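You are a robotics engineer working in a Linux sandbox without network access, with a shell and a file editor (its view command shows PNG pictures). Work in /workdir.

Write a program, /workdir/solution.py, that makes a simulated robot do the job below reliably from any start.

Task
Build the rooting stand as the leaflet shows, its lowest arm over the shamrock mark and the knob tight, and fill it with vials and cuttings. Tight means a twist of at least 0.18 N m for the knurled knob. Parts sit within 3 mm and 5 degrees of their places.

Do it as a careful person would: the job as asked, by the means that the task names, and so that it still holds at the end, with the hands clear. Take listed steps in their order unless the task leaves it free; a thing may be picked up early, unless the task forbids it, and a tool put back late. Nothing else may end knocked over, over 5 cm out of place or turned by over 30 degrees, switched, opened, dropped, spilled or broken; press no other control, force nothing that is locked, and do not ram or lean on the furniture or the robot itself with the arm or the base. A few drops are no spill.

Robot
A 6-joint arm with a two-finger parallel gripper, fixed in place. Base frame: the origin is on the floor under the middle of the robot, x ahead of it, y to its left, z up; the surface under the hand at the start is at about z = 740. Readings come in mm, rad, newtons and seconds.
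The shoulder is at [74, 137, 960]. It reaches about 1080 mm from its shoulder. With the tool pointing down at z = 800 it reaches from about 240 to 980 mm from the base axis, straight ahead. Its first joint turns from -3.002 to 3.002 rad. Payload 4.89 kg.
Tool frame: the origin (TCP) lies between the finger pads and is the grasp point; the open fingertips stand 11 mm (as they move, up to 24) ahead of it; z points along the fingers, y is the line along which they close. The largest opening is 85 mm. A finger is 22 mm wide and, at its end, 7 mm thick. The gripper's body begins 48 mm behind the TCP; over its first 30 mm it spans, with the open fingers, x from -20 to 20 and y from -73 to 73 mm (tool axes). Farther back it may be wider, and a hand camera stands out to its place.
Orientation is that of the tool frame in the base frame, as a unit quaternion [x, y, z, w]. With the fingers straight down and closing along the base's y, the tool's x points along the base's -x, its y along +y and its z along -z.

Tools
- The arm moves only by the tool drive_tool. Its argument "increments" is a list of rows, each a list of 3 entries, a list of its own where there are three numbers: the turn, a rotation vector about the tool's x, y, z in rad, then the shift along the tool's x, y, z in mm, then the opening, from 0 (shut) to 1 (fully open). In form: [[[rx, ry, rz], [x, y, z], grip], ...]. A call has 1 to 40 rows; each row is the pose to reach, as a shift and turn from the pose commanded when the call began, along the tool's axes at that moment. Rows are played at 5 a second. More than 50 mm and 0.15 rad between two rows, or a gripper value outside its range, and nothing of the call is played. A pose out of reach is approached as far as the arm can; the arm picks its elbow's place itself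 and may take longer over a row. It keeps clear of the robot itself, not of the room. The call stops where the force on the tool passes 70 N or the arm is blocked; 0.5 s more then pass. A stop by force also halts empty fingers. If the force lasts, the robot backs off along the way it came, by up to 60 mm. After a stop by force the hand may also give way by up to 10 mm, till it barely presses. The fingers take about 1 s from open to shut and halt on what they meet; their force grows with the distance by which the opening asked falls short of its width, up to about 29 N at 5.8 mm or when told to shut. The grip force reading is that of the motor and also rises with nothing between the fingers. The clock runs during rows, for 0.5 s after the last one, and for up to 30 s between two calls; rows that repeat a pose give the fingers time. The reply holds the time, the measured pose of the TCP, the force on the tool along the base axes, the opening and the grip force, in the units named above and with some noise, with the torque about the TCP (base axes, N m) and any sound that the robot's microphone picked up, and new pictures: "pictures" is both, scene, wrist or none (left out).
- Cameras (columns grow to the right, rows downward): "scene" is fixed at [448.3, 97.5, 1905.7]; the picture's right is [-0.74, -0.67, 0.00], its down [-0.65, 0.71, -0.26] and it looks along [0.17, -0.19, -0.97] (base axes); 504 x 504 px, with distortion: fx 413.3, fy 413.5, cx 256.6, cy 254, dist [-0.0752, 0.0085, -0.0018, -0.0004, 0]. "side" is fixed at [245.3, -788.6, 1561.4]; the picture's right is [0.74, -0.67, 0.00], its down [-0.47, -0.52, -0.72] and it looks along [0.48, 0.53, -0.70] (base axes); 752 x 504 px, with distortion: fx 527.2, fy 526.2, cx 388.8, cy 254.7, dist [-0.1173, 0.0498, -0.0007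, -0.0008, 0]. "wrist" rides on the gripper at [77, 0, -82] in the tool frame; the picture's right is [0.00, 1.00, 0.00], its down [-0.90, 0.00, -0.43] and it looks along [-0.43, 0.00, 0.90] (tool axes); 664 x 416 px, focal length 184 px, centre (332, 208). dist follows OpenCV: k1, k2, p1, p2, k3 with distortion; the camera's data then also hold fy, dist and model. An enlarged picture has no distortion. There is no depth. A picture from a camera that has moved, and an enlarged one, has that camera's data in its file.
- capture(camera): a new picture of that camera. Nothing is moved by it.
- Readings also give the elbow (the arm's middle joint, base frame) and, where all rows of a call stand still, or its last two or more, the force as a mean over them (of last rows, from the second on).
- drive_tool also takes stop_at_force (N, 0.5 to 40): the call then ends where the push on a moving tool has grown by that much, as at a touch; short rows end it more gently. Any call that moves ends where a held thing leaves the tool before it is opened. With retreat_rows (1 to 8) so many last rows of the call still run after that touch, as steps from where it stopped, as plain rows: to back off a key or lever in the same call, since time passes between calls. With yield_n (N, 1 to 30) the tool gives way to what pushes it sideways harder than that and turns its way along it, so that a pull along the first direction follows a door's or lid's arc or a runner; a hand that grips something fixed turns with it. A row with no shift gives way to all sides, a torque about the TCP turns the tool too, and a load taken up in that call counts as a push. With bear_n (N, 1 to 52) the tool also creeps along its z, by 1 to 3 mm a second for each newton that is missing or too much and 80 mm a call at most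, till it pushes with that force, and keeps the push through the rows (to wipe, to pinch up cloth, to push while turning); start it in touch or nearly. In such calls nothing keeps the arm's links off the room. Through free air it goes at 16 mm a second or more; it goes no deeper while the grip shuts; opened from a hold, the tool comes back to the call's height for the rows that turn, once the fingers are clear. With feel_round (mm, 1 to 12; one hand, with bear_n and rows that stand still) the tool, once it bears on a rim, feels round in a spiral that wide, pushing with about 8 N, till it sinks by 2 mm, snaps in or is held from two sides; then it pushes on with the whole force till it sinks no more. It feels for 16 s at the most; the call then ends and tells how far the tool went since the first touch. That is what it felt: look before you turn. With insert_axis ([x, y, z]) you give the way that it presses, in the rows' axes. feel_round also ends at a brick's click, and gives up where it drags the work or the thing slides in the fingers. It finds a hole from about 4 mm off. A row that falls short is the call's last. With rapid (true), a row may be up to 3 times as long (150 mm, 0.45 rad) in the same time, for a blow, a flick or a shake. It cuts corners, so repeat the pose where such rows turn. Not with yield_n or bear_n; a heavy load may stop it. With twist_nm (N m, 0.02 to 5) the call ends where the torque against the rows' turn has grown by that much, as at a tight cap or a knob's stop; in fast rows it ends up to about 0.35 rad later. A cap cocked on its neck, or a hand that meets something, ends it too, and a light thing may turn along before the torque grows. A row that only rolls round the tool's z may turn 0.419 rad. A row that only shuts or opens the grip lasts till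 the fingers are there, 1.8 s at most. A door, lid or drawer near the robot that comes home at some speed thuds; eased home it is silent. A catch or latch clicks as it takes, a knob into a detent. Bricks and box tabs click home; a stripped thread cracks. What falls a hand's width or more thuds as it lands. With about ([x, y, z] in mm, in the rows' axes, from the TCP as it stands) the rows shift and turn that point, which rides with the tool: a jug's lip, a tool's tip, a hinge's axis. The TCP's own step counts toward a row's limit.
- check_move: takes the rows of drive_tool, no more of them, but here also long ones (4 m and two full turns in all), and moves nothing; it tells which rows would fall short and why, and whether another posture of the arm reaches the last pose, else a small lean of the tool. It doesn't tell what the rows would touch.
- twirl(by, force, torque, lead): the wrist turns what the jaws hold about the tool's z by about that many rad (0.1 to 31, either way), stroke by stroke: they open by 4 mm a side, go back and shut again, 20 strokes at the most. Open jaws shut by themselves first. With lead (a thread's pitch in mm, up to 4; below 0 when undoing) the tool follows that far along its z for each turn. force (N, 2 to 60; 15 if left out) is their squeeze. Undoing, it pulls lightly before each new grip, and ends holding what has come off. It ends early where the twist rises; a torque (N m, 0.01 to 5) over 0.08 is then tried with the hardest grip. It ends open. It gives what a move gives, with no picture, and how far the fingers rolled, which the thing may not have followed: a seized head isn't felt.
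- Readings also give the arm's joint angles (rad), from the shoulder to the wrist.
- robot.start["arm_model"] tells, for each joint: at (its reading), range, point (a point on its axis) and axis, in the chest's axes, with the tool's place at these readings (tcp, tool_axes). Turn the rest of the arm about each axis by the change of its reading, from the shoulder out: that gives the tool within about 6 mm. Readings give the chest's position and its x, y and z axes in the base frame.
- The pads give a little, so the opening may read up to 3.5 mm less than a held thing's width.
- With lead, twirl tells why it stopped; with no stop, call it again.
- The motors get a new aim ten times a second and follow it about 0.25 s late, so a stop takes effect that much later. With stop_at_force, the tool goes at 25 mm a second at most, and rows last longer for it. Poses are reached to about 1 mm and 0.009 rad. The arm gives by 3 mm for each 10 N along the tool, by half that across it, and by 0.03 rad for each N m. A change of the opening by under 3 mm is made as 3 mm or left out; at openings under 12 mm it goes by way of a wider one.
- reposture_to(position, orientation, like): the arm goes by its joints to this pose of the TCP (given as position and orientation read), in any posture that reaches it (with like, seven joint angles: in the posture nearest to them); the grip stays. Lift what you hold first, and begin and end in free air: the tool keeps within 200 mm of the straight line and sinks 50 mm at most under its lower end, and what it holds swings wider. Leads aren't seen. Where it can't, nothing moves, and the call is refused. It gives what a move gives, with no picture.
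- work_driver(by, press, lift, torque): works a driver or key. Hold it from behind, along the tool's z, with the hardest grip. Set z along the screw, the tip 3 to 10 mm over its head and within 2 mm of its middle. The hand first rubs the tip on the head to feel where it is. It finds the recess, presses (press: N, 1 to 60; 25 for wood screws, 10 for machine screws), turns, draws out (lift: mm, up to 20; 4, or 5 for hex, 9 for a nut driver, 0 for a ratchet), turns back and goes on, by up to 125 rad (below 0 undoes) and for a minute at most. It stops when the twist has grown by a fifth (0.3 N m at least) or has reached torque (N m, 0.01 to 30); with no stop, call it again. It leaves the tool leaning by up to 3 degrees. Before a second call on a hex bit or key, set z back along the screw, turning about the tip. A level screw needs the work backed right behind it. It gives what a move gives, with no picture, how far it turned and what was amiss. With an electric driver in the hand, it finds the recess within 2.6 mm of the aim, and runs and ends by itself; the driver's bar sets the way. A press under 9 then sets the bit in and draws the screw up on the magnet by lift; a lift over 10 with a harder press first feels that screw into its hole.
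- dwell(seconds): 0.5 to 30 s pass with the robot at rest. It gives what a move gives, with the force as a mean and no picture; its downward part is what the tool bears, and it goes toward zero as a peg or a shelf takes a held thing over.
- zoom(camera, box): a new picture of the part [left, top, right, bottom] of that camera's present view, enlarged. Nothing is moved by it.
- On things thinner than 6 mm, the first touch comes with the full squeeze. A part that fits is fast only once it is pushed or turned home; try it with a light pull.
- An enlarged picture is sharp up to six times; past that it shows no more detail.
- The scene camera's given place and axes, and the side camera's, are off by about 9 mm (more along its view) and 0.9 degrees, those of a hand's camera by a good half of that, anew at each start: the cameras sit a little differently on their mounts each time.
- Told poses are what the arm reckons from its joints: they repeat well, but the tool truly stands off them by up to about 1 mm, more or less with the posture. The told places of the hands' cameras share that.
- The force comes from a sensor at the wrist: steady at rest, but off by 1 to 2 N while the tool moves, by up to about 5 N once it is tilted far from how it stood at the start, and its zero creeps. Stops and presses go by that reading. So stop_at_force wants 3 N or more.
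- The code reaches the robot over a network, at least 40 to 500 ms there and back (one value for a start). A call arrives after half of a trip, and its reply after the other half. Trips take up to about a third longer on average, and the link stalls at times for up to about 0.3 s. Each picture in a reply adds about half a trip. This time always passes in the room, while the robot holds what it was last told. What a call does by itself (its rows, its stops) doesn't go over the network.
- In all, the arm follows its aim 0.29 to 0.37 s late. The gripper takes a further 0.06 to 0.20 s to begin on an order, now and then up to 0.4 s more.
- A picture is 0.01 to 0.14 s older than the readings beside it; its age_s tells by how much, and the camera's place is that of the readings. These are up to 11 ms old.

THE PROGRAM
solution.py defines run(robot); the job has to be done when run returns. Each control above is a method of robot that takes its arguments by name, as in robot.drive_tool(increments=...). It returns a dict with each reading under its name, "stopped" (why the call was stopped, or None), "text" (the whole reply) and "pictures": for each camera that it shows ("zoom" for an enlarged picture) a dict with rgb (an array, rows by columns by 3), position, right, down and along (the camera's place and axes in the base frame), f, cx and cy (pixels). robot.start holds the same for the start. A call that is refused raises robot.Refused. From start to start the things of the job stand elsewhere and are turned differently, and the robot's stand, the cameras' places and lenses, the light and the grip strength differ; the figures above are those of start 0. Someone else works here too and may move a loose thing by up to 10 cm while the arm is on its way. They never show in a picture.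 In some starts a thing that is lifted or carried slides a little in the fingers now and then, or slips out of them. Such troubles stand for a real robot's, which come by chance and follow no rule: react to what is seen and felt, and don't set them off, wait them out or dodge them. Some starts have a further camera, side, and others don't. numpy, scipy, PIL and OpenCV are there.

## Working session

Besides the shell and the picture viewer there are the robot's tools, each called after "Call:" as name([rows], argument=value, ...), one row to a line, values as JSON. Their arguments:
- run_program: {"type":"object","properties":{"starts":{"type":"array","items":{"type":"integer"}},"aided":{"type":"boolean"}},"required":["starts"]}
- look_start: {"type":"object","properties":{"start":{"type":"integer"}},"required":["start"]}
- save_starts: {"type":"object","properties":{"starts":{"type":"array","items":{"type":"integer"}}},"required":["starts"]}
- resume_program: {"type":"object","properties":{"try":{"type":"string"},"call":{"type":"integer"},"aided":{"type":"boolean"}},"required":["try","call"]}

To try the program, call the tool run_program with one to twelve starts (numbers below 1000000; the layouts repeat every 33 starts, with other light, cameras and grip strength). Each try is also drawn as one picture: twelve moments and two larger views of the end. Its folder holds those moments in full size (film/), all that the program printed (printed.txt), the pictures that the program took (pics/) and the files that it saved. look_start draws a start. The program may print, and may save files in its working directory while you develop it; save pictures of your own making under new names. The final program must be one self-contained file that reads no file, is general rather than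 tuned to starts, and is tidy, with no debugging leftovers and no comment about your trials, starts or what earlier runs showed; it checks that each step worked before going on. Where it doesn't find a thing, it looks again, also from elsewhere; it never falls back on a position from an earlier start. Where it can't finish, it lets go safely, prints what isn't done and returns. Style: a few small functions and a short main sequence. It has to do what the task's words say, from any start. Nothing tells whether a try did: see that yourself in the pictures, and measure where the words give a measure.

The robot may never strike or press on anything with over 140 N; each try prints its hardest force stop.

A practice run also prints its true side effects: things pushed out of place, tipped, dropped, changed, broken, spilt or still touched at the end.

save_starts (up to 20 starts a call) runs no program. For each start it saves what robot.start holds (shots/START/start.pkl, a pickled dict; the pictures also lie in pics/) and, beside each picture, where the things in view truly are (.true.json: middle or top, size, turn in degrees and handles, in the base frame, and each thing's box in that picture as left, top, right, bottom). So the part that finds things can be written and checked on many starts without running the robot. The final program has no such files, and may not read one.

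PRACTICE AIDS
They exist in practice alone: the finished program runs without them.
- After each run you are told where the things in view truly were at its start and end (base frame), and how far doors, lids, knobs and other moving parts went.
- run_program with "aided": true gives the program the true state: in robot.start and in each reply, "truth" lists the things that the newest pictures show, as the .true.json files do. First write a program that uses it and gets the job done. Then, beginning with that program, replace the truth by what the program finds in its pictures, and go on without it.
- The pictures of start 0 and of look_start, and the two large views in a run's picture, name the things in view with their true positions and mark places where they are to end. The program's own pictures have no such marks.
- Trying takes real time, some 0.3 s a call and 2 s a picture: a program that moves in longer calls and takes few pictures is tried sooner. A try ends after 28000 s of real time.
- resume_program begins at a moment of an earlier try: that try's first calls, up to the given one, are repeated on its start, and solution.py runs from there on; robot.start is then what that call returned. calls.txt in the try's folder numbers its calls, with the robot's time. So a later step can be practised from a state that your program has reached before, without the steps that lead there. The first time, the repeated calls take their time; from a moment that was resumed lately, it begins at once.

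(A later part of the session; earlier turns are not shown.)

Call:
run_program(starts=[40,47,37,34,33,35,36,45,48,51,52,46])

```text
start 40: the program ran to its end; ended at 1320 s after 598 calls; force stops 0; side effects: none; picture: runs/035_start40/film.png
truly, at the start (base frame, mm): marble foot middle [310.0, 432.0, 838.0], turned -74.0 degrees; foot collar middle [473.0, 651.0, 746.0], turned 151.0 degrees; long sleeve middle [73.0, 591.0, 760.0], turned 179.0 degrees; oak arm middle [40.0, 729.0, 746.0], turned 137.0 degrees; spacer ring middle [528.0, 612.0, 748.0], turned -177.0 degrees; oak arm middle [213.0, 684.0, 746.0], turned -8.0 degrees; spacer ring middle [333.0, 882.0, 748.0], turned 75.0 degrees; oak arm middle [371.0, 786.0, 746.0], turned -61.0 degrees; spacer ring middle [327.0, 650.0, 748.0], turned -101.0 degrees; oak arm middle [189.0, 926.0, 746.0], turned -92.0 degrees; top washer middle [385.0, 570.0, 744.0], turned -106.0 degrees; blue vial middle [481.0, 487.0, 776.0], turned -49.0 degrees; spider plantlet middle [890.0, 257.0, 753.0], turned -126.0 degrees; blue vial middle [473.0, 210.0, 776.0], turned -106.0 degrees; purple cutting middle [484.0, 408.0, 757.0], turned 160.0 degrees; blue vial middle [548.0, 501.0, 776.0], turned 149.0 degrees
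truly, at the end (base frame, mm): marble foot middle [311.0, 432.0, 838.0], turned -75.0 degrees; foot collar middle [311.0, 432.0, 772.0], turned 157.0 degrees; long sleeve middle [311.0, 432.0, 798.0], turned -159.0 degrees; oak arm middle [275.0, 422.0, 824.0], turned -165.0 degrees; spacer ring middle [311.0, 432.0, 894.0], turned -168.0 degrees; oak arm middle [347.0, 441.0, 880.0], turned 14.0 degrees; spacer ring middle [311.0, 432.0, 866.0], turned -23.0 degrees; oak arm middle [321.0, 396.0, 852.0], turned -75.0 degrees; spacer ring middle [311.0, 432.0, 838.0], turned -100.0 degrees; oak arm middle [301.0, 468.0, 908.0], turned 104.0 degrees; top washer middle [310.0, 432.0, 918.0], turned -123.0 degrees; blue vial middle [384.0, 450.0, 862.0], turned -74.0 degrees; spider plantlet middle [382.0, 449.0, 914.0], turned 62.0 degrees; blue vial middle [239.0, 411.0, 806.0], turned -141.0 degrees; purple cutting middle [289.0, 504.0, 942.0], turned -170.0 degrees; blue vial middle [292.0, 504.0, 890.0], turned 152.0 degrees
2 arm it slipped out
8 arm it did not go home
twist 0.3 7
18 purple the fingers are empty
The stand is built and filled.

start 47: the program ran to its end; ended at 1326 s after 544 calls; force stops 0; side effects: none; picture: runs/035_start47/film.png
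truly, at the start (base frame, mm): marble foot middle [735.0, -323.0, 838.0], turned -126.0 degrees; foot collar middle [648.0, -157.0, 746.0], turned -54.0 degrees; long sleeve middle [903.0, 105.0, 760.0], turned -61.0 degrees; oak arm middle [736.0, -76.0, 746.0], turned -122.0 degrees; spacer ring middle [916.0, -214.0, 748.0], turned -149.0 degrees; oak arm middle [870.0, 6.0, 746.0], turned 122.0 degrees; spacer ring middle [783.0, 84.0, 748.0], turned -38.0 degrees; oak arm middle [977.0, -84.0, 746.0], turned 175.0 degrees; spacer ring middle [546.0, -69.0, 748.0], turned -67.0 degrees; oak arm middle [1087.0, -296.0, 746.0], turned -45.0 degrees; top washer middle [799.0, -196.0, 744.0], turned 180.0 degrees; blue vial middle [573.0, -565.0, 776.0], turned -146.0 degrees; spider plantlet middle [435.0, -418.0, 773.0], turned 62.0 degrees; blue vial middle [362.0, -589.0, 776.0], turned 73.0 degrees; purple cutting middle [277.0, -413.0, 757.0], turned -50.0 degrees; blue vial middle [628.0, -227.0, 776.0], turned -134.0 degrees
truly, at the end (base frame, mm): marble foot middle [736.0, -323.0, 838.0], turned -126.0 degrees; foot collar middle [735.0, -323.0, 772.0], turned 169.0 degrees; long sleeve middle [735.0, -323.0, 798.0], turned -71.0 degrees; oak arm middle [714.0, -353.0, 852.0], turned -126.0 degrees; spacer ring middle [735.0, -322.0, 866.0], turned -161.0 degrees; oak arm middle [766.0, -344.0, 880.0], turned -36.0 degrees; spacer ring middle [736.0, -323.0, 894.0], turned -39.0 degrees; oak arm middle [705.0, -301.0, 824.0], turned 144.0 degrees; spacer ring middle [736.0, -323.0, 838.0], turned -64.0 degrees; oak arm middle [758.0, -293.0, 908.0], turned 53.0 degrees; top washer middle [736.0, -323.0, 918.0], turned 166.0 degrees; blue vial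 middle [796.0, -367.0, 862.0], turned -159.0 degrees; spider plantlet middle [672.0, -279.0, 858.0], turned 24.0 degrees; blue vial middle [692.0, -384.0, 834.0], turned 108.0 degrees; purple cutting middle [691.0, -386.0, 886.0], turned -136.0 degrees; blue vial middle [780.0, -262.0, 890.0], turned -153.0 degrees
0 collar it slipped out
twist 0.27 7
The stand is built and filled.

start 37: the program ran to its end; ended at 1264 s after 581 calls; force stops 0; side effects: none; picture: runs/035_start37/film.png
truly, at the start (base frame, mm): marble foot middle [388.0, 552.0, 838.0], turned -54.0 degrees; foot collar middle [244.0, 609.0, 746.0], turned -2.0 degrees; long sleeve middle [221.0, 766.0, 760.0], turned 163.0 degrees; oak arm middle [113.0, 834.0, 746.0], turned -60.0 degrees; spacer ring middle [205.0, 467.0, 748.0], turned -103.0 degrees; oak arm middle [92.0, 592.0, 746.0], turned 94.0 degrees; spacer ring middle [466.0, 664.0, 748.0], turned 80.0 degrees; oak arm middle [226.0, 890.0, 746.0], turned -63.0 degrees; spacer ring middle [265.0, 723.0, 748.0], turned 48.0 degrees; oak arm middle [343.0, 966.0, 746.0], turned 148.0 degrees; top washer middle [191.0, 702.0, 744.0], turned 83.0 degrees; blue vial middle [305.0, 346.0, 776.0], turned 163.0 degrees; spider plantlet middle [282.0, 273.0, 757.0], turned 16.0 degrees; blue vial middle [366.0, 357.0, 776.0], turned 135.0 degrees; purple cutting middle [644.0, 362.0, 770.0], turned -135.0 degrees; blue vial middle [773.0, 215.0, 776.0], turned 156.0 degrees
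truly, at the end (base frame, mm): marble foot middle [388.0, 553.0, 838.0], turned -54.0 degrees; foot collar middle [388.0, 553.0, 772.0], turned -26.0 degrees; long sleeve middle [388.0, 553.0, 798.0], turned 172.0 degrees; oak arm middle [409.0, 522.0, 852.0], turned -56.0 degrees; spacer ring middle [388.0, 553.0, 838.0], turned -113.0 degrees; oak arm middle [357.0, 532.0, 824.0], turned -145.0 degrees; spacer ring middle [388.0, 552.0, 893.0], turned 59.0 degrees; oak arm middle [420.0, 573.0, 879.0], turned 32.0 degrees; spacer ring middle [388.0, 554.0, 865.0], turned 55.0 degrees; oak arm middle [368.0, 585.0, 907.0], turned 122.0 degrees; top washer middle [388.0, 554.0, 918.0], turned -122.0 degrees; blue vial middle [305.0, 346.0, 776.0], turned 163.0 degrees; spider plantlet middle [282.0, 273.0, 757.0], turned 16.0 degrees; blue vial middle [366.0, 357.0, 776.0], turned 135.0 degrees; purple cutting middle [644.0, 362.0, 770.0], turned -135.0 degrees; blue vial middle [773.0, 215.0, 776.0], turned 156.0 degrees
8 arm the grip missed
8 arm the grip missed
8 arm the grip missed
8 arm the grip missed
8 arm the grip missed
twist 0.1 17
twist 0.06 17
twist 0.07 17
twist 0.07 17
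twist 0.09 17
twist 0.08 17
twist 0.07 17
twist 0.1 17
Stopped, as the knob does not get tight. Not done: knob, vial, vial, vial, vial, spider, purple, spider, purple.

start 34: the program ran to its end; ended at 1347 s after 595 calls; force stops 0; side effects: none; picture: runs/035_start34/film.png
truly, at the start (base frame, mm): marble foot middle [199.0, 443.0, 838.0], turned 59.0 degrees; foot collar middle [-70.0, 802.0, 746.0], turned -43.0 degrees; long sleeve middle [270.0, 577.0, 760.0], turned -51.0 degrees; oak arm middle [106.0, 772.0, 746.0], turned 134.0 degrees; spacer ring middle [151.0, 678.0, 748.0], turned -129.0 degrees; oak arm middle [36.0, 490.0, 746.0], turned -149.0 degrees; spacer ring middle [283.0, 828.0, 748.0], turned 69.0 degrees; oak arm middle [150.0, 841.0, 746.0], turned -60.0 degrees; spacer ring middle [54.0, 625.0, 748.0], turned 68.0 degrees; oak arm middle [301.0, 964.0, 746.0], turned -161.0 degrees; top washer middle [224.0, 749.0, 744.0], turned -156.0 degrees; blue vial middle [542.0, 185.0, 776.0], turned -3.0 degrees; spider plantlet middle [338.0, 206.0, 754.0], turned 149.0 degrees; blue vial middle [715.0, 416.0, 776.0], turned -77.0 degrees; purple cutting middle [508.0, 477.0, 770.0], turned -124.0 degrees; blue vial middle [383.0, 619.0, 776.0], turned 111.0 degrees
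truly, at the end (base frame, mm): marble foot middle [199.0, 443.0, 838.0], turned 59.0 degrees; foot collar middle [198.0, 444.0, 772.0], turned -15.0 degrees; long sleeve middle [198.0, 444.0, 798.0], turned -50.0 degrees; oak arm middle [218.0, 475.0, 852.0], turned 59.0 degrees; spacer ring middle [199.0, 443.0, 866.0], turned -130.0 degrees; oak arm middle [166.0, 462.0, 880.0], turned 149.0 degrees; spacer ring middle [198.0, 443.0, 838.0], turned -11.0 degrees; oak arm middle [231.0, 424.0, 824.0], turned -31.0 degrees; spacer ring middle [199.0, 443.0, 894.0], turned 74.0 degrees; oak arm middle [179.0, 411.0, 908.0], turned -121.0 degrees; top washer middle [199.0, 443.0, 918.0], turned -164.0 degrees; blue vial middle [161.0, 378.0, 890.0], turned -106.0 degrees; spider plantlet middle [134.0, 479.0, 914.0], turned 114.0 degrees; blue vial middle [263.0, 405.0, 806.0], turned -21.0 degrees; purple cutting middle [239.0, 507.0, 886.0], turned -23.0 degrees; blue vial middle [237.0, 507.0, 834.0], turned 167.0 degrees
4 arm things are not where they were
twist 0.27 4
16 purple the grip is not free after all
16 purple the fingers are empty
The stand is built and filled.

start 33: the program ran to its end; ended at 1364 s after 573 calls; force stops 0; side effects: none; picture: runs/035_start33/film.png
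truly, at the start (base frame, mm): marble foot middle [727.0, -58.0, 838.0], turned -95.0 degrees; foot collar middle [753.0, 79.0, 746.0], turned -26.0 degrees; long sleeve middle [625.0, 235.0, 760.0], turned -159.0 degrees; oak arm middle [652.0, 379.0, 746.0], turned 49.0 degrees; spacer ring middle [653.0, -199.0, 748.0], turned -139.0 degrees; oak arm middle [651.0, 142.0, 746.0], turned 140.0 degrees; spacer ring middle [883.0, 138.0, 748.0], turned -52.0 degrees; oak arm middle [874.0, 286.0, 746.0], turned -114.0 degrees; spacer ring middle [808.0, 169.0, 748.0], turned 92.0 degrees; oak arm middle [837.0, 417.0, 746.0], turned 165.0 degrees; top washer middle [861.0, 16.0, 744.0], turned -156.0 degrees; blue vial middle [871.0, -42.0, 776.0], turned 21.0 degrees; spider plantlet middle [715.0, -609.0, 753.0], turned -135.0 degrees; blue vial middle [558.0, -3.0, 776.0], turned -165.0 degrees; purple cutting middle [552.0, -123.0, 754.0], turned 36.0 degrees; blue vial middle [840.0, -181.0, 776.0], turned -146.0 degrees
truly, at the end (base frame, mm): marble foot middle [727.0, -58.0, 838.0], turned -95.0 degrees; foot collar middle [726.0, -58.0, 772.0], turned 48.0 degrees; long sleeve middle [727.0, -58.0, 798.0], turned 148.0 degrees; oak arm middle [690.0, -55.0, 824.0], turned 175.0 degrees; spacer ring middle [727.0, -58.0, 894.0], turned -129.0 degrees; oak arm middle [724.0, -95.0, 852.0], turned -95.0 degrees; spacer ring middle [727.0, -58.0, 866.0], turned -66.0 degrees; oak arm middle [731.0, -21.0, 908.0], turned 85.0 degrees; spacer ring middle [728.0, -58.0, 838.0], turned 67.0 degrees; oak arm middle [764.0, -61.0, 880.0], turned -5.0 degrees; top washer middle [727.0, -58.0, 918.0], turned -161.0 degrees; blue vial middle [802.0, -64.0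, 862.0], turned -27.0 degrees; spider plantlet middle [801.0, -61.0, 914.0], turned -29.0 degrees; blue vial middle [722.0, -133.0, 834.0], turned 168.0 degrees; purple cutting middle [724.0, -132.0, 886.0], turned 19.0 degrees; blue vial middle [653.0, -52.0, 806.0], turned -111.0 degrees
twist 0.29 8
The stand is built and filled.

start 35: the program ran to its end; ended at 1393 s after 554 calls; force stops 0; side effects: rs cutting0 broken; picture: runs/035_start35/film.png
truly, at the start (base frame, mm): marble foot middle [428.0, 19.0, 838.0], turned 81.0 degrees; foot collar middle [459.0, 217.0, 746.0], turned 21.0 degrees; long sleeve middle [778.0, 168.0, 760.0], turned 93.0 degrees; oak arm middle [547.0, 422.0, 746.0], turned -91.0 degrees; spacer ring middle [694.0, 108.0, 748.0], turned 58.0 degrees; oak arm middle [612.0, 450.0, 746.0], turned -87.0 degrees; spacer ring middle [640.0, 193.0, 748.0], turned 4.0 degrees; oak arm middle [447.0, 370.0, 746.0], turned 113.0 degrees; spacer ring middle [808.0, 444.0, 748.0], turned -91.0 degrees; oak arm middle [723.0, 329.0, 746.0], turned 64.0 degrees; top washer middle [639.0, 143.0, 744.0], turned 178.0 degrees; blue vial middle [737.0, -439.0, 776.0], turned -9.0 degrees; spider plantlet middle [864.0, -446.0, 753.0], turned 113.0 degrees; blue vial middle [441.0, -397.0, 776.0], turned 66.0 degrees; purple cutting middle [533.0, 70.0, 753.0], turned 41.0 degrees; blue vial middle [734.0, -60.0, 776.0], turned 130.0 degrees
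truly, at the end (base frame, mm): marble foot middle [428.0, 19.0, 838.0], turned 81.0 degrees; foot collar middle [428.0, 19.0, 772.0], turned -44.0 degrees; long sleeve middle [427.0, 19.0, 798.0], turned 119.0 degrees; oak arm middle [434.0, 56.0, 852.0], turned 80.0 degrees; spacer ring middle [427.0, 19.0, 894.0], turned 78.0 degrees; oak arm middle [465.0, 13.0, 824.0], turned -9.0 degrees; spacer ring middle [427.0, 19.0, 866.0], turned -3.0 degrees; oak arm middle [421.0, -18.0, 908.0], turned -101.0 degrees; spacer ring middle [427.0, 19.0, 838.0], turned -78.0 degrees; oak arm middle [390.0, 25.0, 880.0], turned 170.0 degrees; top washer middle [428.0, 19.0, 918.0], turned 161.0 degrees; blue vial middle [501.0, 7.0, 806.0], turned -142.0 degrees; spider plantlet middle [352.0, 34.0, 914.0], turned -35.0 degrees; blue vial middle [440.0, 93.0, 834.0], turned 77.0 degrees; purple cutting middle [416.0, -53.0, 942.0], turned 51.0 degrees; blue vial middle [354.0, 31.0, 862.0], turned 50.0 degrees
twist 0.32 7
The stand is built and filled.

start 36: the program ran to its end; ended at 1720 s after 768 calls; force stops 0; side effects: none; picture: runs/035_start36/film.png
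truly, at the start (base frame, mm): marble foot middle [503.0, 463.0, 838.0], turned -49.0 degrees; foot collar middle [159.0, 453.0, 746.0], turned -124.0 degrees; long sleeve middle [385.0, 422.0, 760.0], turned 149.0 degrees; oak arm middle [30.0, 601.0, 746.0], turned -130.0 degrees; spacer ring middle [146.0, 718.0, 748.0], turned 144.0 degrees; oak arm middle [304.0, 787.0, 746.0], turned 151.0 degrees; spacer ring middle [151.0, 627.0, 748.0], turned 130.0 degrees; oak arm middle [9.0, 795.0, 746.0], turned -23.0 degrees; spacer ring middle [66.0, 467.0, 748.0], turned 161.0 degrees; oak arm middle [389.0, 593.0, 746.0], turned -43.0 degrees; top washer middle [301.0, 681.0, 744.0], turned 80.0 degrees; blue vial middle [532.0, 246.0, 776.0], turned 120.0 degrees; spider plantlet middle [800.0, 584.0, 753.0], turned -9.0 degrees; blue vial middle [632.0, 147.0, 776.0], turned 10.0 degrees; purple cutting middle [658.0, 384.0, 770.0], turned 48.0 degrees; blue vial middle [460.0, 329.0, 776.0], turned 109.0 degrees
truly, at the end (base frame, mm): marble foot middle [503.0, 464.0, 838.0], turned -49.0 degrees; foot collar middle [504.0, 464.0, 772.0], turned -97.0 degrees; long sleeve middle [503.0, 464.0, 798.0], turned 137.0 degrees; oak arm middle [475.0, 439.0, 824.0], turned -139.0 degrees; spacer ring middle [503.0, 463.0, 894.0], turned 154.0 degrees; oak arm middle [531.0, 489.0, 880.0], turned 41.0 degrees; spacer ring middle [503.0, 464.0, 838.0], turned 135.0 degrees; oak arm middle [528.0, 436.0, 852.0], turned -49.0 degrees; spacer ring middle [503.0, 464.0, 866.0], turned 131.0 degrees; oak arm middle [478.0, 492.0, 908.0], turned 132.0 degrees; top washer middle [503.0, 463.0, 918.0], turned -75.0 degrees; blue vial middle [558.0, 514.0, 862.0],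 turned 127.0 degrees; spider plantlet middle [555.0, 514.0, 914.0], turned 29.0 degrees; blue vial middle [447.0, 414.0, 806.0], turned 52.0 degrees; purple cutting middle [455.0, 520.0, 942.0], turned 0.0 degrees; blue vial middle [452.0, 520.0, 890.0], turned 132.0 degrees
4 arm it did not go home
6 arm it slipped out
9 washer it slipped out
twist 0.3 7
18 purple the grip is not free after all
18 purple none is to be seen or reached
18 purple the grip missed
18 purple the grip missed
18 purple the grip missed
18 purple the grip missed
18 purple the fingers are empty
18 purple the grip missed
18 purple the grip missed
The stand is built and filled.

start 45: the program ran to its end; ended at 1490 s after 602 calls; force stops 0; side effects: none; picture: runs/035_start45/film.png
truly, at the start (base frame, mm): marble foot middle [635.0, 230.0, 838.0], turned -90.0 degrees; foot collar middle [478.0, 289.0, 746.0], turned 166.0 degrees; long sleeve middle [681.0, 350.0, 760.0], turned -73.0 degrees; oak arm middle [352.0, 525.0, 746.0], turned 107.0 degrees; spacer ring middle [598.0, 447.0, 748.0], turned -61.0 degrees; oak arm middle [725.0, 466.0, 746.0], turned 3.0 degrees; spacer ring middle [848.0, 489.0, 748.0], turned -152.0 degrees; oak arm middle [575.0, 678.0, 746.0], turned 168.0 degrees; spacer ring middle [573.0, 536.0, 748.0], turned 157.0 degrees; oak arm middle [926.0, 550.0, 746.0], turned 5.0 degrees; top washer middle [726.0, 695.0, 744.0], turned -21.0 degrees; blue vial middle [415.0, 121.0, 776.0], turned -118.0 degrees; spider plantlet middle [764.0, 105.0, 753.0], turned -99.0 degrees; blue vial middle [766.0, 191.0, 776.0], turned 145.0 degrees; purple cutting middle [567.0, -189.0, 756.0], turned 89.0 degrees; blue vial middle [528.0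, -220.0, 776.0], turned 46.0 degrees
truly, at the end (base frame, mm): marble foot middle [635.0, 230.0, 838.0], turned -90.0 degrees; foot collar middle [635.0, 230.0, 772.0], turned 126.0 degrees; long sleeve middle [635.0, 230.0, 798.0], turned 2.0 degrees; oak arm middle [598.0, 230.0, 824.0], turned 180.0 degrees; spacer ring middle [635.0, 230.0, 866.0], turned -66.0 degrees; oak arm middle [673.0, 230.0, 880.0], turned 0.0 degrees; spacer ring middle [635.0, 230.0, 894.0], turned -158.0 degrees; oak arm middle [635.0, 193.0, 852.0], turned -90.0 degrees; spacer ring middle [635.0, 229.0, 838.0], turned 128.0 degrees; oak arm middle [636.0, 268.0, 908.0], turned 89.0 degrees; top washer middle [635.0, 230.0, 918.0], turned -51.0 degrees; blue vial middle [637.0, 305.0, 890.0], turned -73.0 degrees; spider plantlet middle [709.0, 231.0, 914.0], turned -10.0 degrees; blue vial middle [711.0, 229.0, 862.0], turned -175.0 degrees; purple cutting middle [638.0, 157.0, 886.0], turned 26.0 degrees; blue vial middle [636.0, 155.0, 834.0], turned 103.0 degrees
1 sleeve it did not go home
3 spacer things are not where they were
twist 0.3 7
The stand is built and filled.

start 48: the program ran to its end; ended at 1466 s after 595 calls; force stops 0; side effects: none; picture: runs/035_start48/film.png
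truly, at the start (base frame, mm): marble foot middle [617.0, 104.0, 838.0], turned -88.0 degrees; foot collar middle [493.0, 93.0, 746.0], turned -37.0 degrees; long sleeve middle [583.0, 395.0, 760.0], turned -138.0 degrees; oak arm middle [466.0, 244.0, 746.0], turned 100.0 degrees; spacer ring middle [652.0, 564.0, 748.0], turned -118.0 degrees; oak arm middle [588.0, 286.0, 746.0], turned 3.0 degrees; spacer ring middle [371.0, 245.0, 748.0], turned 172.0 degrees; oak arm middle [953.0, 421.0, 746.0], turned 63.0 degrees; spacer ring middle [733.0, 116.0, 748.0], turned -94.0 degrees; oak arm middle [786.0, 476.0, 746.0], turned -161.0 degrees; top washer middle [579.0, 454.0, 744.0], turned 96.0 degrees; blue vial middle [838.0, -166.0, 776.0], turned 148.0 degrees; spider plantlet middle [326.0, -61.0, 753.0], turned 99.0 degrees; blue vial middle [410.0, -249.0, 776.0], turned 63.0 degrees; purple cutting middle [732.0, 75.0, 756.0], turned 29.0 degrees; blue vial middle [763.0, -344.0, 776.0], turned 134.0 degrees
truly, at the end (base frame, mm): marble foot middle [617.0, 104.0, 838.0], turned -88.0 degrees; foot collar middle [617.0, 103.0, 772.0], turned 2.0 degrees; long sleeve middle [617.0, 103.0, 798.0], turned -129.0 degrees; oak arm middle [580.0, 102.0, 824.0], turned -178.0 degrees; spacer ring middle [618.0, 104.0, 838.0], turned -153.0 degrees; oak arm middle [619.0, 66.0, 852.0], turned -88.0 degrees; spacer ring middle [617.0, 104.0, 866.0], turned 156.0 degrees; oak arm middle [617.0, 141.0, 908.0], turned 91.0 degrees; spacer ring middle [617.0, 104.0, 894.0], turned -95.0 degrees; oak arm middle [655.0, 105.0, 880.0], turned 2.0 degrees; top washer middle [618.0, 103.0, 918.0], turned 76.0 degrees; blue vial middle [543.0, 100.0, 806.0],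 turned -160.0 degrees; spider plantlet middle [541.0, 102.0, 858.0], turned -32.0 degrees; blue vial middle [615.0, 179.0, 890.0], turned 26.0 degrees; purple cutting middle [612.0, 178.0, 942.0], turned -151.0 degrees; blue vial middle [692.0, 106.0, 862.0], turned 81.0 degrees
twist 0.27 4
The stand is built and filled.

start 51: the program ran to its end; ended at 1399 s after 515 calls; force stops 0; side effects: none; picture: runs/035_start51/film.png
truly, at the start (base frame, mm): marble foot middle [515.0, 567.0, 838.0], turned 44.0 degrees; foot collar middle [375.0, 361.0, 746.0], turned 75.0 degrees; long sleeve middle [345.0, 804.0, 760.0], turned -143.0 degrees; oak arm middle [277.0, 629.0, 746.0], turned 73.0 degrees; spacer ring middle [105.0, 875.0, 748.0], turned 30.0 degrees; oak arm middle [191.0, 527.0, 746.0], turned -132.0 degrees; spacer ring middle [307.0, 497.0, 748.0], turned -71.0 degrees; oak arm middle [124.0, 760.0, 746.0], turned -57.0 degrees; spacer ring middle [334.0, 562.0, 748.0], turned -134.0 degrees; oak arm middle [340.0, 949.0, 746.0], turned 77.0 degrees; top washer middle [665.0, 495.0, 744.0], turned -2.0 degrees; blue vial middle [875.0, 273.0, 776.0], turned 34.0 degrees; spider plantlet middle [693.0, 121.0, 754.0], turned 61.0 degrees; blue vial middle [392.0, 463.0, 776.0], turned -13.0 degrees; purple cutting middle [686.0, 521.0, 753.0], turned -125.0 degrees; blue vial middle [674.0, 77.0, 776.0], turned -91.0 degrees
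truly, at the end (base frame, mm): marble foot middle [515.0, 567.0, 838.0], turned 44.0 degrees; foot collar middle [515.0, 567.0, 772.0], turned 85.0 degrees; long sleeve middle [515.0, 567.0, 798.0], turned -101.0 degrees; oak arm middle [541.0, 541.0, 824.0], turned -46.0 degrees; spacer ring middle [515.0, 567.0, 894.0], turned 29.0 degrees; oak arm middle [489.0, 594.0, 880.0], turned 134.0 degrees; spacer ring middle [514.0, 567.0, 838.0], turned -67.0 degrees; oak arm middle [541.0, 593.0, 852.0], turned 44.0 degrees; spacer ring middle [514.0, 567.0, 866.0], turned -115.0 degrees; oak arm middle [487.0, 541.0, 908.0], turned -136.0 degrees; top washer middle [515.0, 568.0, 918.0], turned -17.0 degrees; blue vial middle [567.0, 514.0, 806.0], turned -77.0 degrees; spider plantlet middle [465.0, 622.0, 914.0], turned -132.0 degrees; blue vial middle [463.0, 621.0, 862.0], turned -32.0 degrees; purple cutting middle [461.0, 517.0, 942.0], turned 77.0 degrees; blue vial middle [568.0, 620.0, 834.0], turned -53.0 degrees
4 arm things are not where they were
twist 0.28 5
The stand is built and filled.

start 52: the program ran to its end; ended at 2162 s after 873 calls; force stops 0; side effects: none; picture: runs/035_start52/film.png
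truly, at the start (base frame, mm): marble foot middle [662.0, -449.0, 838.0], turned 3.0 degrees; foot collar middle [804.0, -218.0, 746.0], turned -139.0 degrees; long sleeve middle [767.0, -140.0, 760.0], turned 79.0 degrees; oak arm middle [586.0, -95.0, 746.0], turned -158.0 degrees; spacer ring middle [724.0, 5.0, 748.0], turned 168.0 degrees; oak arm middle [856.0, -89.0, 746.0], turned -59.0 degrees; spacer ring middle [705.0, -259.0, 748.0], turned -87.0 degrees; oak arm middle [1020.0, -312.0, 746.0], turned -99.0 degrees; spacer ring middle [874.0, -264.0, 748.0], turned 54.0 degrees; oak arm middle [954.0, -213.0, 746.0], turned -124.0 degrees; top washer middle [678.0, -199.0, 744.0], turned -36.0 degrees; blue vial middle [502.0, -333.0, 776.0], turned 74.0 degrees; spider plantlet middle [430.0, -468.0, 753.0], turned 145.0 degrees; blue vial middle [541.0, -771.0, 776.0], turned -17.0 degrees; purple cutting middle [217.0, -491.0, 757.0], turned -22.0 degrees; blue vial middle [304.0, -713.0, 776.0], turned 166.0 degrees
truly, at the end (base frame, mm): marble foot middle [662.0, -449.0, 838.0], turned 3.0 degrees; foot collar middle [662.0, -449.0, 772.0], turned -175.0 degrees; long sleeve middle [661.0, -449.0, 798.0], turned 84.0 degrees; oak arm middle [664.0, -487.0, 824.0], turned -87.0 degrees; spacer ring middle [662.0, -449.0, 866.0], turned -165.0 degrees; oak arm middle [863.0, -221.0, 758.0], turned -129.0 degrees; spacer ring middle [662.0, -449.0, 895.0], turned -17.0 degrees; oak arm middle [659.0, -412.0, 878.0], turned 93.0 degrees; spacer ring middle [662.0, -449.0, 838.0], turned 45.0 degrees; oak arm middle [699.0, -447.0, 851.0], turned 3.0 degrees; top washer middle [678.0, -199.0, 744.0], turned -36.0 degrees; blue vial middle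 [502.0, -333.0, 776.0], turned 74.0 degrees; spider plantlet middle [430.0, -468.0, 753.0], turned 145.0 degrees; blue vial middle [541.0, -771.0, 776.0], turned -17.0 degrees; purple cutting middle [217.0, -491.0, 757.0], turned -22.0 degrees; blue vial middle [304.0, -713.0, 776.0], turned 166.0 degrees
4 arm it slipped out
6 arm things are not where they were
6 arm the grip missed
6 arm the grip missed
8 arm none is to be seen or reached
8 arm none is to be seen or reached
8 arm none is to be seen or reached
8 arm none is to be seen or reached
8 arm none is to be seen or reached
8 arm none is to be seen or reached
8 arm none is to be seen or reached
8 arm none is to be seen or reached
8 arm none is to be seen or reached
8 arm none is to be seen or reached
8 arm none is to be seen or reached
8 arm none is to be seen or reached
8 arm none is to be seen or reached
8 arm none is to be seen or reached
8 arm none is to be seen or reached
8 arm none is to be seen or reached
8 arm none is to be seen or reached
8 arm none is to be seen or reached
8 arm none is to be seen or reached
8 arm none is to be seen or reached
Stopped, as arm: none is to be seen or reached. Not done: arm, washer, knob, vial, vial, vial, vial, spider, purple, spider, purple.

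start 46: the program ran to its end; ended at 1353 s after 574 calls; force stops 0; side effects: none; picture: runs/035_start46/film.png
truly, at the start (base frame, mm): marble foot middle [388.0, 520.0, 838.0], turned -51.0 degrees; foot collar middle [372.0, 356.0, 746.0], turned -41.0 degrees; long sleeve middle [473.0, 632.0, 760.0], turned -48.0 degrees; oak arm middle [200.0, 546.0, 746.0], turned -134.0 degrees; spacer ring middle [296.0, 684.0, 748.0], turned 12.0 degrees; oak arm middle [59.0, 733.0, 746.0], turned -48.0 degrees; spacer ring middle [359.0, 904.0, 748.0], turned 41.0 degrees; oak arm middle [168.0, 757.0, 746.0], turned -23.0 degrees; spacer ring middle [307.0, 801.0, 748.0], turned -149.0 degrees; oak arm middle [208.0, 870.0, 746.0], turned 143.0 degrees; top washer middle [429.0, 669.0, 744.0], turned -89.0 degrees; blue vial middle [386.0, 271.0, 776.0], turned 44.0 degrees; spider plantlet middle [490.0, 215.0, 753.0], turned 5.0 degrees; blue vial middle [688.0, 455.0, 776.0], turned -29.0 degrees; purple cutting middle [804.0, 587.0, 757.0], turned 172.0 degrees; blue vial middle [353.0, 228.0, 776.0], turned -47.0 degrees
truly, at the end (base frame, mm): marble foot middle [388.0, 520.0, 838.0], turned -51.0 degrees; foot collar middle [389.0, 519.0, 772.0], turned -47.0 degrees; long sleeve middle [388.0, 519.0, 798.0], turned -51.0 degrees; oak arm middle [359.0, 496.0, 824.0], turned -141.0 degrees; spacer ring middle [388.0, 520.0, 838.0], turned 29.0 degrees; oak arm middle [365.0, 549.0, 908.0], turned 128.0 degrees; spacer ring middle [388.0, 519.0, 894.0], turned 32.0 degrees; oak arm middle [412.0, 491.0, 852.0], turned -51.0 degrees; spacer ring middle [388.0, 520.0, 866.0], turned -157.0 degrees; oak arm middle [417.0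, 543.0, 880.0], turned 39.0 degrees; top washer middle [388.0, 520.0, 918.0], turned -111.0 degrees; blue vial middle [447.0, 567.0, 862.0], turned 39.0 degrees; spider plantlet middle [333.0, 476.0, 858.0], turned -98.0 degrees; blue vial middle [331.0, 473.0, 806.0], turned -25.0 degrees; purple cutting middle [338.0, 578.0, 942.0], turned -170.0 degrees; blue vial middle [341.0, 578.0, 890.0], turned -51.0 degrees
4 arm it slipped out
twist 0.28 6
18 purple the grip is not free after all
The stand is built and filled.
```

```bash
cd /workdir && cp -r dev dev_035 && grep -n "STEP 10" runs/035_start37/trace.txt && sed -n '/STEP 10 knob 0/,$p' runs/035_start37/trace.txt | cut -c1-250 | head -90
```

```text
510:1379 STEP 10 knob 0
1379 STEP 10 knob 0
1381 choice knob [562.0, 592.0, 752.0] cost 0.75 grip 0.74 place 0.00 tilt 0 at [-0.0, 0.0, 30.0]
1384   play 19 [575.70 677.30 895.00] miss [-0.31, 0.25, 0.87] [-0.1, 0.07, -0.39] F [0.0, 0.3, 0.2] T [-0.03 0.03 0.01] w 45.20 0.00 t 823.70  
1385 view 115
1385 homing 0.81 True [-0.17, -0.08, -0.0] []
1386   play 6 [560.80 592.00 815.70] miss [-0.04, 0.67, 0.16] [-0.09, 0.07, 0.09] F [-0.2, 0.8, 0.1] T [-0.11 -0.02 0.01] w 45.20 0.10 t 825.90  
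1387 view 116
1387 homing 0.64 True [-0.42, 0.42, 0.03] []
1388   play 3 [561.50 592.70 801.10] miss [0.18, -0.26, -0.21] [-0.14, -0.01, 0.31] F [-0.1, -0.3, 0.7] T [0.05 0.01 -0.01] w 45.20 0.10 t 827.60  
1389   play 8 5 [561.50 593.00 770.60] miss [-0.08, -0.4, 0.29] [-0.14, -0.01, -0.26] F [-0.1, 0.7, 0.9] T [-0.10 -0.01 -0.02] w 45.20 0.10 t 830.00  
1391   play 3 [561.50 593.10 770.80] miss [-0.09, -0.04, -0.2] [0.0, -0.0, -0.0] F [-0.1, 0.6, 1.0] T [-0.08 -0.04 -0.01] w 31.70 22.30 t 831.90  
1393   play 3 [561.50 593.10 770.80] miss [0.0, -0.0, 0.0] [0.0, -0.0, -0.0] F [0.1, 0.8, 1.2] T [-0.10 0.00 -0.02] w 31.70 21.90 t 833.30  
1396   play 9 12 [561.10 592.90 816.00] miss [-0.0, 0.45, -0.2] [0.0, 0.0, -0.0] F [-0.1, 0.8, -0.1] T [-0.09 -0.01 -0.03] w 31.70 21.90 t 835.90  
1397 view 117
1397 load 0.75 0.75 [0.83, 0.0, -1.4] [-0.01, -0.03, 0.0]
1400   play 9 [424.60 577.30 1003.60] miss [-0.13, 1.01, 0.58] [0.18, -0.05, 0.09] F [0.3, 0.4, 0.4] T [-0.06 0.06 -0.02] w 31.70 21.80 t 838.80  
1401 view 118
1403   play 5 [347.30 532.20 1003.80] miss [-0.26, 0.5, 0.55] [0.12, -0.15, 0.09] F [0.0, 0.9, 0.3] T [-0.11 0.02 -0.02] w 31.70 22.20 t 840.80  
1404 view 119
1404 stand 0.73 [0.23, -0.33, -0.07] -0.16
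1404 load 0.61 0.61 [0.45, -0.09, -0.87] [0.02, -0.06, 0.0]
1407   play 5 [386.50 556.00 985.80] miss [-0.36, -0.72, -0.48] [0.23, 0.39, -0.06] F [-0.1, 0.1, 0.3] T [-0.01 -0.02 -0.02] w 31.70 21.40 t 843.40  
1409   play 5 4 [385.80 555.30 966.90] miss [-0.11, 0.23, 0.42] [-0.27, -0.24, -0.06] F [0.2, 0.3, 0.4] T [-0.05 0.06 -0.01] w 31.70 22.10 t 845.10  
1416   play 12 4 [385.80 555.30 966.70] miss [-0.01, 0.26, -11.38] [-0.27, -0.24, -0.06] F [0.1, 0.3, 0.9] T [-0.03 0.02 0.00] w 31.70 21.80 t 846.60 stopped in row 4: the force on the tool changed by as much as was asked; the commanded pose now lies
1481 twirl 0]] | heard: thud | fingers rolled: 3.84 | strokes: 2 | stopped: the grip shut on nothing [-0.46, -0.13, 13.08]
1484   play 16 [385.90 555.30 964.00] miss [0.21, -0.24, -0.1] [-0.04, -0.2, -0.18] F [0.0, 0.1, 0.2] T [0.00 0.01 -0.04] w 45.20 0.10 t 873.20  
1485   play 3 [385.90 555.30 964.00] miss [-0.0, 0.0, 0.0] [-0.0, 0.0, -0.0] F [0.1, 0.8, 0.3] T [-0.10 0.01 -0.04] w 22.40 0.00 t 875.00  
1486   play 3 [385.90 555.30 964.00] miss [-0.0, 0.0, 0.0] [-0.0, 0.0, -0.0] F [0.2, 0.2, 0.3] T [-0.02 0.04 -0.04] w 22.40 0.00 t 876.40  
1705 tighten [-0.04 -0.01 0.01 0.04 0.06 0.00 0.00 0.01 0.00 0.03 0.04 0.00 0.02 0.04 0.03 0.03 0.03] [1.5, 0.4, 8.4] 0.10 [386.0, 555.7, 946.1]
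1717   play 3 [386.00 555.60 946.40] miss [0.1, -0.02, -0.3] [0.0, -0.0, -0.0] F [-0.1, 0.1, 0.7] T [-0.01 -0.01 -0.02] w 45.20 0.00 t 903.50  
1718   play 3 [386.00 555.60 946.40] miss [-0.0, 0.0, 0.0] [0.0, -0.0, -0.0] F [0.2, 0.0, 0.2] T [0.01 0.01 -0.01] w 45.20 0.10 t 904.90  
1719   play 3 [385.30 555.20 949.20] miss [0.45, 0.67, 4.62] [-0.0, -0.0, -0.0] F [-0.1, 0.6, -0.3] T [-0.08 -0.01 -0.02] w 45.20 0.00 t 906.20  
1719   play 1 [386.30 555.70 953.80] miss [-0.14, -0.28, 0.02] [-0.09, -0.07, -0.0] F [-0.1, 0.4, 0.4] T [-0.06 -0.01 -0.03] w 45.20 0.10 t 907.20  
1786 twirl 0]] | fingers rolled: 0.0 | strokes: 2 | stopped: the twist at the wrist rose to the torque asked for [1.74, -0.33, 2.78]
1789   play 16 [388.00 555.00 953.70] miss [0.18, -0.1, -0.1] [0.12, 0.06, 0.27] F [-0.2, -0.1, 0.4] T [0.01 -0.03 0.00] w 45.90 0.00 t 923.20  
1789   play 3 [388.00 555.00 953.70] miss [0.0, -0.0, 0.0] [-0.0, -0.0, 0.11] F [-0.2, -0.1, 0.4] T [0.02 -0.03 0.01] w 22.10 0.00 t 925.00  
1790   play 3 [388.00 555.00 953.70] miss [0.0, 0.0, 0.0] [0.0, 0.0, -0.0] F [-0.2, 0.0, 0.2] T [0.00 -0.04 0.00] w 22.10 0.10 t 926.30  
2010 tighten [0.00 0.01 0.02 0.02 0.01 0.02 0.05 0.04 0.03 0.03 0.04 0.06 0.04 0.03 0.02 0.04 0.03] [-0.5, -1.3, 8.5] 0.80 [388.1, 555.2, 946.0]
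2020   play 3 [388.00 555.10 946.30] miss [0.12, 0.08, -0.3] [0.01, 0.16, 0.07] F [0.2, -0.3, 0.3] T [0.05 0.05 -0.02] w 45.20 0.10 t 953.70  
2020   play 3 [388.00 555.10 946.30] miss [0.0, 0.0, 0.0] [0.0, -0.0, 0.0] F [0.3, -0.3, 0.2] T [0.06 0.04 -0.02] w 45.20 0.00 t 955.10  
2021   play 3 [387.80 554.90 950.30] miss [0.17, 0.19, 3.53] [-0.0, 0.0, -0.0] F [-0.2, 0.0, 0.3] T [-0.01 -0.04 -0.04] w 45.20 0.00 t 956.40  
2073 twirl 0]] | fingers rolled: 0.017 | strokes: 2 | stopped: the twist at the wrist rose to the torque asked for [1.74, -0.33, -0.62]
2075   play 16 [387.90 554.90 950.20] miss [0.14, 0.04, 0.0] [0.04, 0.27, -0.06] F [-0.1, 0.6, 0.3] T [-0.05 -0.01 -0.01] w 45.90 0.10 t 972.50  
2076   play 3 [388.00 554.90 950.30] miss [0.09, -0.05, -0.1] [-0.31, -0.27, -0.0] F [-0.3, 0.0, 0.2] T [0.00 -0.04 -0.01] w 23.10 0.00 t 974.30  
2076   play 3 [388.00 555.00 950.30] miss [-0.05, -0.09, -0.0] [0.0, 0.0, -0.0] F [-0.4, 0.4, 0.3] T [-0.05 -0.05 -0.01] w 23.10 0.20 t 975.60  
2299 tighten [-0.01 0.00 0.01 0.01 0.03 0.02 0.05 0.04 0.04 -0.02 0.02 0.06 0.05 0.00 0.02 0.04 0.03] [-0.8, -0.8, 6.8] 0.70 [388.3, 554.8, 945.8]
2308   play 3 [388.30 554.70 946.10] miss [0.1, -0.02, -0.3] [-0.0, 0.0, 0.16] F [-0.3, 0.0, 0.2] T [0.01 -0.04 -0.02] w 45.90 0.20 t 1004.80  
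2308   play 3 [388.30 554.70 946.10] miss [-0.0, -0.0, 0.0] [-0.0, 0.0, 0.0] F [0.0, 0.4, 0.4] T [-0.06 0.01 -0.03] w 45.90 0.00 t 1006.20  
2309   play 3 [388.20 554.50 950.40] miss [0.16, 0.08, 3.43] [-0.0, 0.0, -0.0] F [0.5, -0.2, 0.0] T [0.05 0.08 -0.04] w 45.90 0.10 t 1007.50  
2362 twirl 0]] | fingers rolled: 0.0 | strokes: 2 | stopped: the twist at the wrist rose to the torque asked for [1.94, 0.17, -0.22]
2364   play 16 [388.00 555.20 950.50] miss [0.15, 0.26, 0.1] [0.2, 0.06, -0.37] F [-0.2, -0.3, 0.2] T [0.06 -0.02 -0.02] w 45.90 0.00 t 1023.50  
2365   play 3 [388.00 555.20 950.50] miss [0.0, 0.0, 0.0] [-0.0, -0.0, 0.11] F [0.0, -0.6, -0.1] T [0.09 0.03 -0.02] w 23.10 0.00 t 1025.50  
2366   play 3 [388.00 555.20 950.50] miss [-0.0, -0.0, -0.0] [0.0, 0.0, -0.0] F [-0.2, -0.2, 0.1] T [0.04 -0.01 -0.02] w 23.10 0.00 t 1026.80  
2573 tighten [-0.02 -0.02 0.01 0.05 0.05 0.05 0.03 0.05 0.03 0.05 0.04 0.04 0.05 0.05 0.04 0.05 0.04] [-0.6, -0.6, 6.9] 0.80 [388.2, 555.1, 946.2]
2582   play 3 [388.20 555.00 946.30] miss [0.1, -0.01, -0.1] [0.0, -0.0, 0.0] F [-0.2, 0.5, 0.6] T [-0.05 -0.01 -0.02] w 45.20 0.10 t 1054.60  
2582   play 3 [388.20 555.00 946.30] miss [0.0, 0.0, 0.0] [0.0, -0.0, 0.0] F [0.2, 0.3, 0.2] T [-0.03 0.03 -0.02] w 45.20 0.00 t 1056.00  
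2583   play 3 [388.20 555.00 950.30] miss [-0.06, 0.01, 3.52] [-0.0, -0.0, 0.0] F [0.0, 0.0, -0.1] T [0.01 0.02 -0.02] w 45.20 0.00 t 1057.30  
2637 twirl 0]] | fingers rolled: 0.0 | strokes: 2 | stopped: the twist at the wrist rose to the torque asked for [1.74, -0.23, -0.52]
2639   play 16 [387.90 554.80 950.50] miss [0.24, 0.22, -0.19] [0.05, 0.12, -0.26] F [0.0, -0.2, -0.2] T [0.01 0.01 -0.02] w 45.90 0.00 t 1073.30  
2640   play 3 [387.90 554.80 950.60] miss [0.0, 0.0, -0.1] [0.0, 0.0, 0.0] F [-0.3, -0.2, -0.1] T [0.01 -0.02 -0.03] w 23.10 0.20 t 1075.10  
2640   play 3 [387.90 554.80 950.60] miss [0.0, 0.0, 0.0] [0.0, 0.0, 0.0] F [-0.4, -0.2, 0.1] T [0.01 -0.03 -0.02] w 23.10 0.20 t 1076.50  
2869 tighten [-0.02 0.03 0.03 0.03 0.05 0.03 0.05 0.00 0.00 0.05 0.03 0.07 0.05 0.00 0.01 0.03 0.04] [-1.3, -0.8, 9.1] 1.20 [387.8, 554.7, 946.0]
2877   play 3 [387.80 554.70 946.30] miss [0.0, -0.0, -0.3] [0.09, 0.08, 0.0] F [-0.2, 0.0, -0.2] T [0.01 -0.01 -0.03] w 45.50 0.20 t 1104.30  
2877   play 3 [387.80 554.70 946.30] miss [0.0, 0.0, 0.0] [0.0, 0.0, 0.0] F [-0.6, -0.1, -0.3] T [0.04 -0.07 -0.03] w 45.50 0.00 t 1105.70  
2878   play 3 [387.70 555.00 949.70] miss [-0.35, 0.15, 4.12] [0.0, 0.0, 0.0] F [-0.1, -0.1, -0.1] T [0.03 0.00 -0.03] w 45.50 0.10 t 1107.00  
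2878   play 1 [387.70 554.80 953.90] miss [-0.08, 0.11, -0.08] [0.0, 0.0, 0.0] F [0.5, 0.0, -0.2] T [0.01 0.08 -0.01] w 45.50 0.10 t 1108.00  
2932 twirl 0]] | fingers rolled: 0.017 | strokes: 2 | stopped: the twist at the wrist rose to the torque asked for [1.74, -0.43, 3.08]
2934   play 16 [387.90 554.80 954.00] miss [0.14, 0.04, -0.1] [0.11, 0.2, -0.13] F [0.2, 0.1, 0.1] T [-0.03 0.05 -0.03] w 45.90 0.00 t 1123.80  
2934   play 3 [387.90 554.80 954.00] miss [0.0, 0.0, -0.0] [0.0, -0.0, 0.0] F [-0.1, -0.1, 0.1] T [0.03 0.00 -0.02] w 23.10 0.10 t 1125.50  
2935   play 3 [387.90 554.80 954.00] miss [0.0, 0.0, -0.0] [0.0, -0.0, 0.0] F [0.2, 0.2, 0.1] T [-0.03 0.04 -0.02] w 23.10 0.00 t 1126.90  
3133 tighten [-0.03 0.00 -0.01 0.01 0.02 0.03 0.03 -0.01 0.05 0.05 0.03 -0.01 0.02 0.05 0.05 -0.02 0.02] [-0.3, -0.3, 7.9] 0.40 [387.8, 554.7, 946.1]
3143   play 3 [387.70 554.60 946.40] miss [0.12, 0.09, -0.3] [-0.0, -0.0, 0.0] F [0.2, 0.0, 0.2] T [0.00 0.03 -0.02] w 45.50 0.10 t 1154.90  
3144   play 3 [387.70 554.60 946.40] miss [0.0, 0.0, 0.0] [-0.0, -0.0, 0.0] F [0.2, 0.3, 0.5] T [-0.02 0.05 -0.02] w 45.50 0.00 t 1156.20  
3144   play 3 [387.70 554.60 950.40] miss [-0.04, 0.01, 3.42] [-0.0, 0.0, 0.0] F [-0.1, 0.1, -0.1] T [-0.01 0.01 -0.03] w 45.50 0.10 t 1157.60  
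3195 twirl 0]] | fingers rolled: 0.017 | strokes: 2 | stopped: the twist at the wrist rose to the torque asked for [1.74, -0.73, -0.42]
3197   play 16 [388.10 554.50 950.40] miss [0.31, -0.05, 0.0] [-0.03, 0.27, 0.33] F [-0.4, 0.4, -0.2] T [-0.07 -0.05 -0.03] w 45.90 0.00 t 1173.70  
3198   play 3 [388.10 554.50 950.40] miss [0.0, 0.0, -0.0] [0.0, 0.0, -0.47] F [0.4, 0.3, 0.0] T [-0.05 0.07 -0.03] w 23.10 0.20 t 1175.40  
3198   play 3 [388.10 554.50 950.40] miss [-0.0, 0.0, 0.0] [-0.0, 0.0, -0.0] F [0.2, 0.7, -0.1] T [-0.10 0.03 -0.04] w 23.10 0.10 t 1176.80  
3392 tighten [-0.03 0.01 0.03 0.02 0.02 0.03 0.02 0.04 0.00 0.02 0.01 0.00 -0.01 -0.03 0.00 0.00 -0.02] [-0.2, -1.2, 6.9] 0.10 [388.0, 554.7, 946.3]
3400   play 3 [388.00 554.70 946.40] miss [0.0, -0.0, -0.1] [-0.0, -0.0, -0.0] F [0.3, 0.1, 0.6] T [-0.01 0.06 -0.04] w 45.50 0.10 t 1204.50  
3400   play 3 [388.00 554.70 946.40] miss [0.0, 0.0, 0.0] [-0.0, -0.0, -0.0] F [0.2, 0.0, 0.5] T [0.01 0.05 -0.03] w 45.50 0.10 t 1205.90  
3401   play 3 [388.00 554.40 950.40] miss [0.27, -0.03, 3.43] [-0.0, -0.0, 0.0] F [-0.2, 0.2, -0.4] T [-0.02 -0.03 -0.03] w 45.50 0.00 t 1207.20  
3453 twirl 0]] | fingers rolled: 0.0 | strokes: 2 | stopped: the twist at the wrist rose to the torque asked for [1.74, -0.73, -0.42]
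3455   play 16 [387.90 554.50 950.30] miss [0.14, 0.04, 0.1] [0.08, 0.16, -0.02] F [0.0, -0.1, 0.1] T [0.01 0.02 -0.04] w 45.90 0.00 t 1223.30  
3455   play 3 [387.90 554.50 950.30] miss [-0.0, 0.0, 0.0] [-0.0, 0.0, 0.0] F [0.1, -0.1, 0.0] T [0.03 0.02 -0.03] w 23.10 0.00 t 1225.00  
3456   play 3 [387.90 554.50 950.30] miss [-0.0, 0.0, 0.0] [-0.0, 0.0, 0.0] F [0.1, 0.1, 0.0] T [-0.01 0.04 -0.02] w 23.10 0.00 t 1226.40  
3633 tighten [-0.04 0.00 0.03 0.03 0.04 0.03 0.04 0.03 0.03 0.03 0.06 0.04 0.01 0.03 0.01 0.05 0.05] [-0.5, -1.4, 8.4] 0.00 [388.3, 554.5, 946.0]
3641   play 3 [388.30 554.40 946.30] miss [0.1, -0.02, -0.3] [-0.08, 0.09, 0.16] F [-0.3, 0.0, -0.1] T [0.00 -0.02 -0.02] w 45.90 0.10 t 1254.10  
3642   play 3 [388.30 554.40 946.30] miss [-0.0, 0.0, 0.0] [0.0, 0.0, 0.0] F [-0.4, -0.3, 0.2] T [0.04 -0.04 -0.02] w 45.90 0.20 t 1255.50  
3643   play 3 [388.40 554.40 949.60] miss [-0.08, -0.09, 4.22] [-0.0, 0.0, -0.0] F [0.2, 0.2, -0.5] T [-0.04 0.04 -0.01] w 45.90 0.10 t 1256.80  
```

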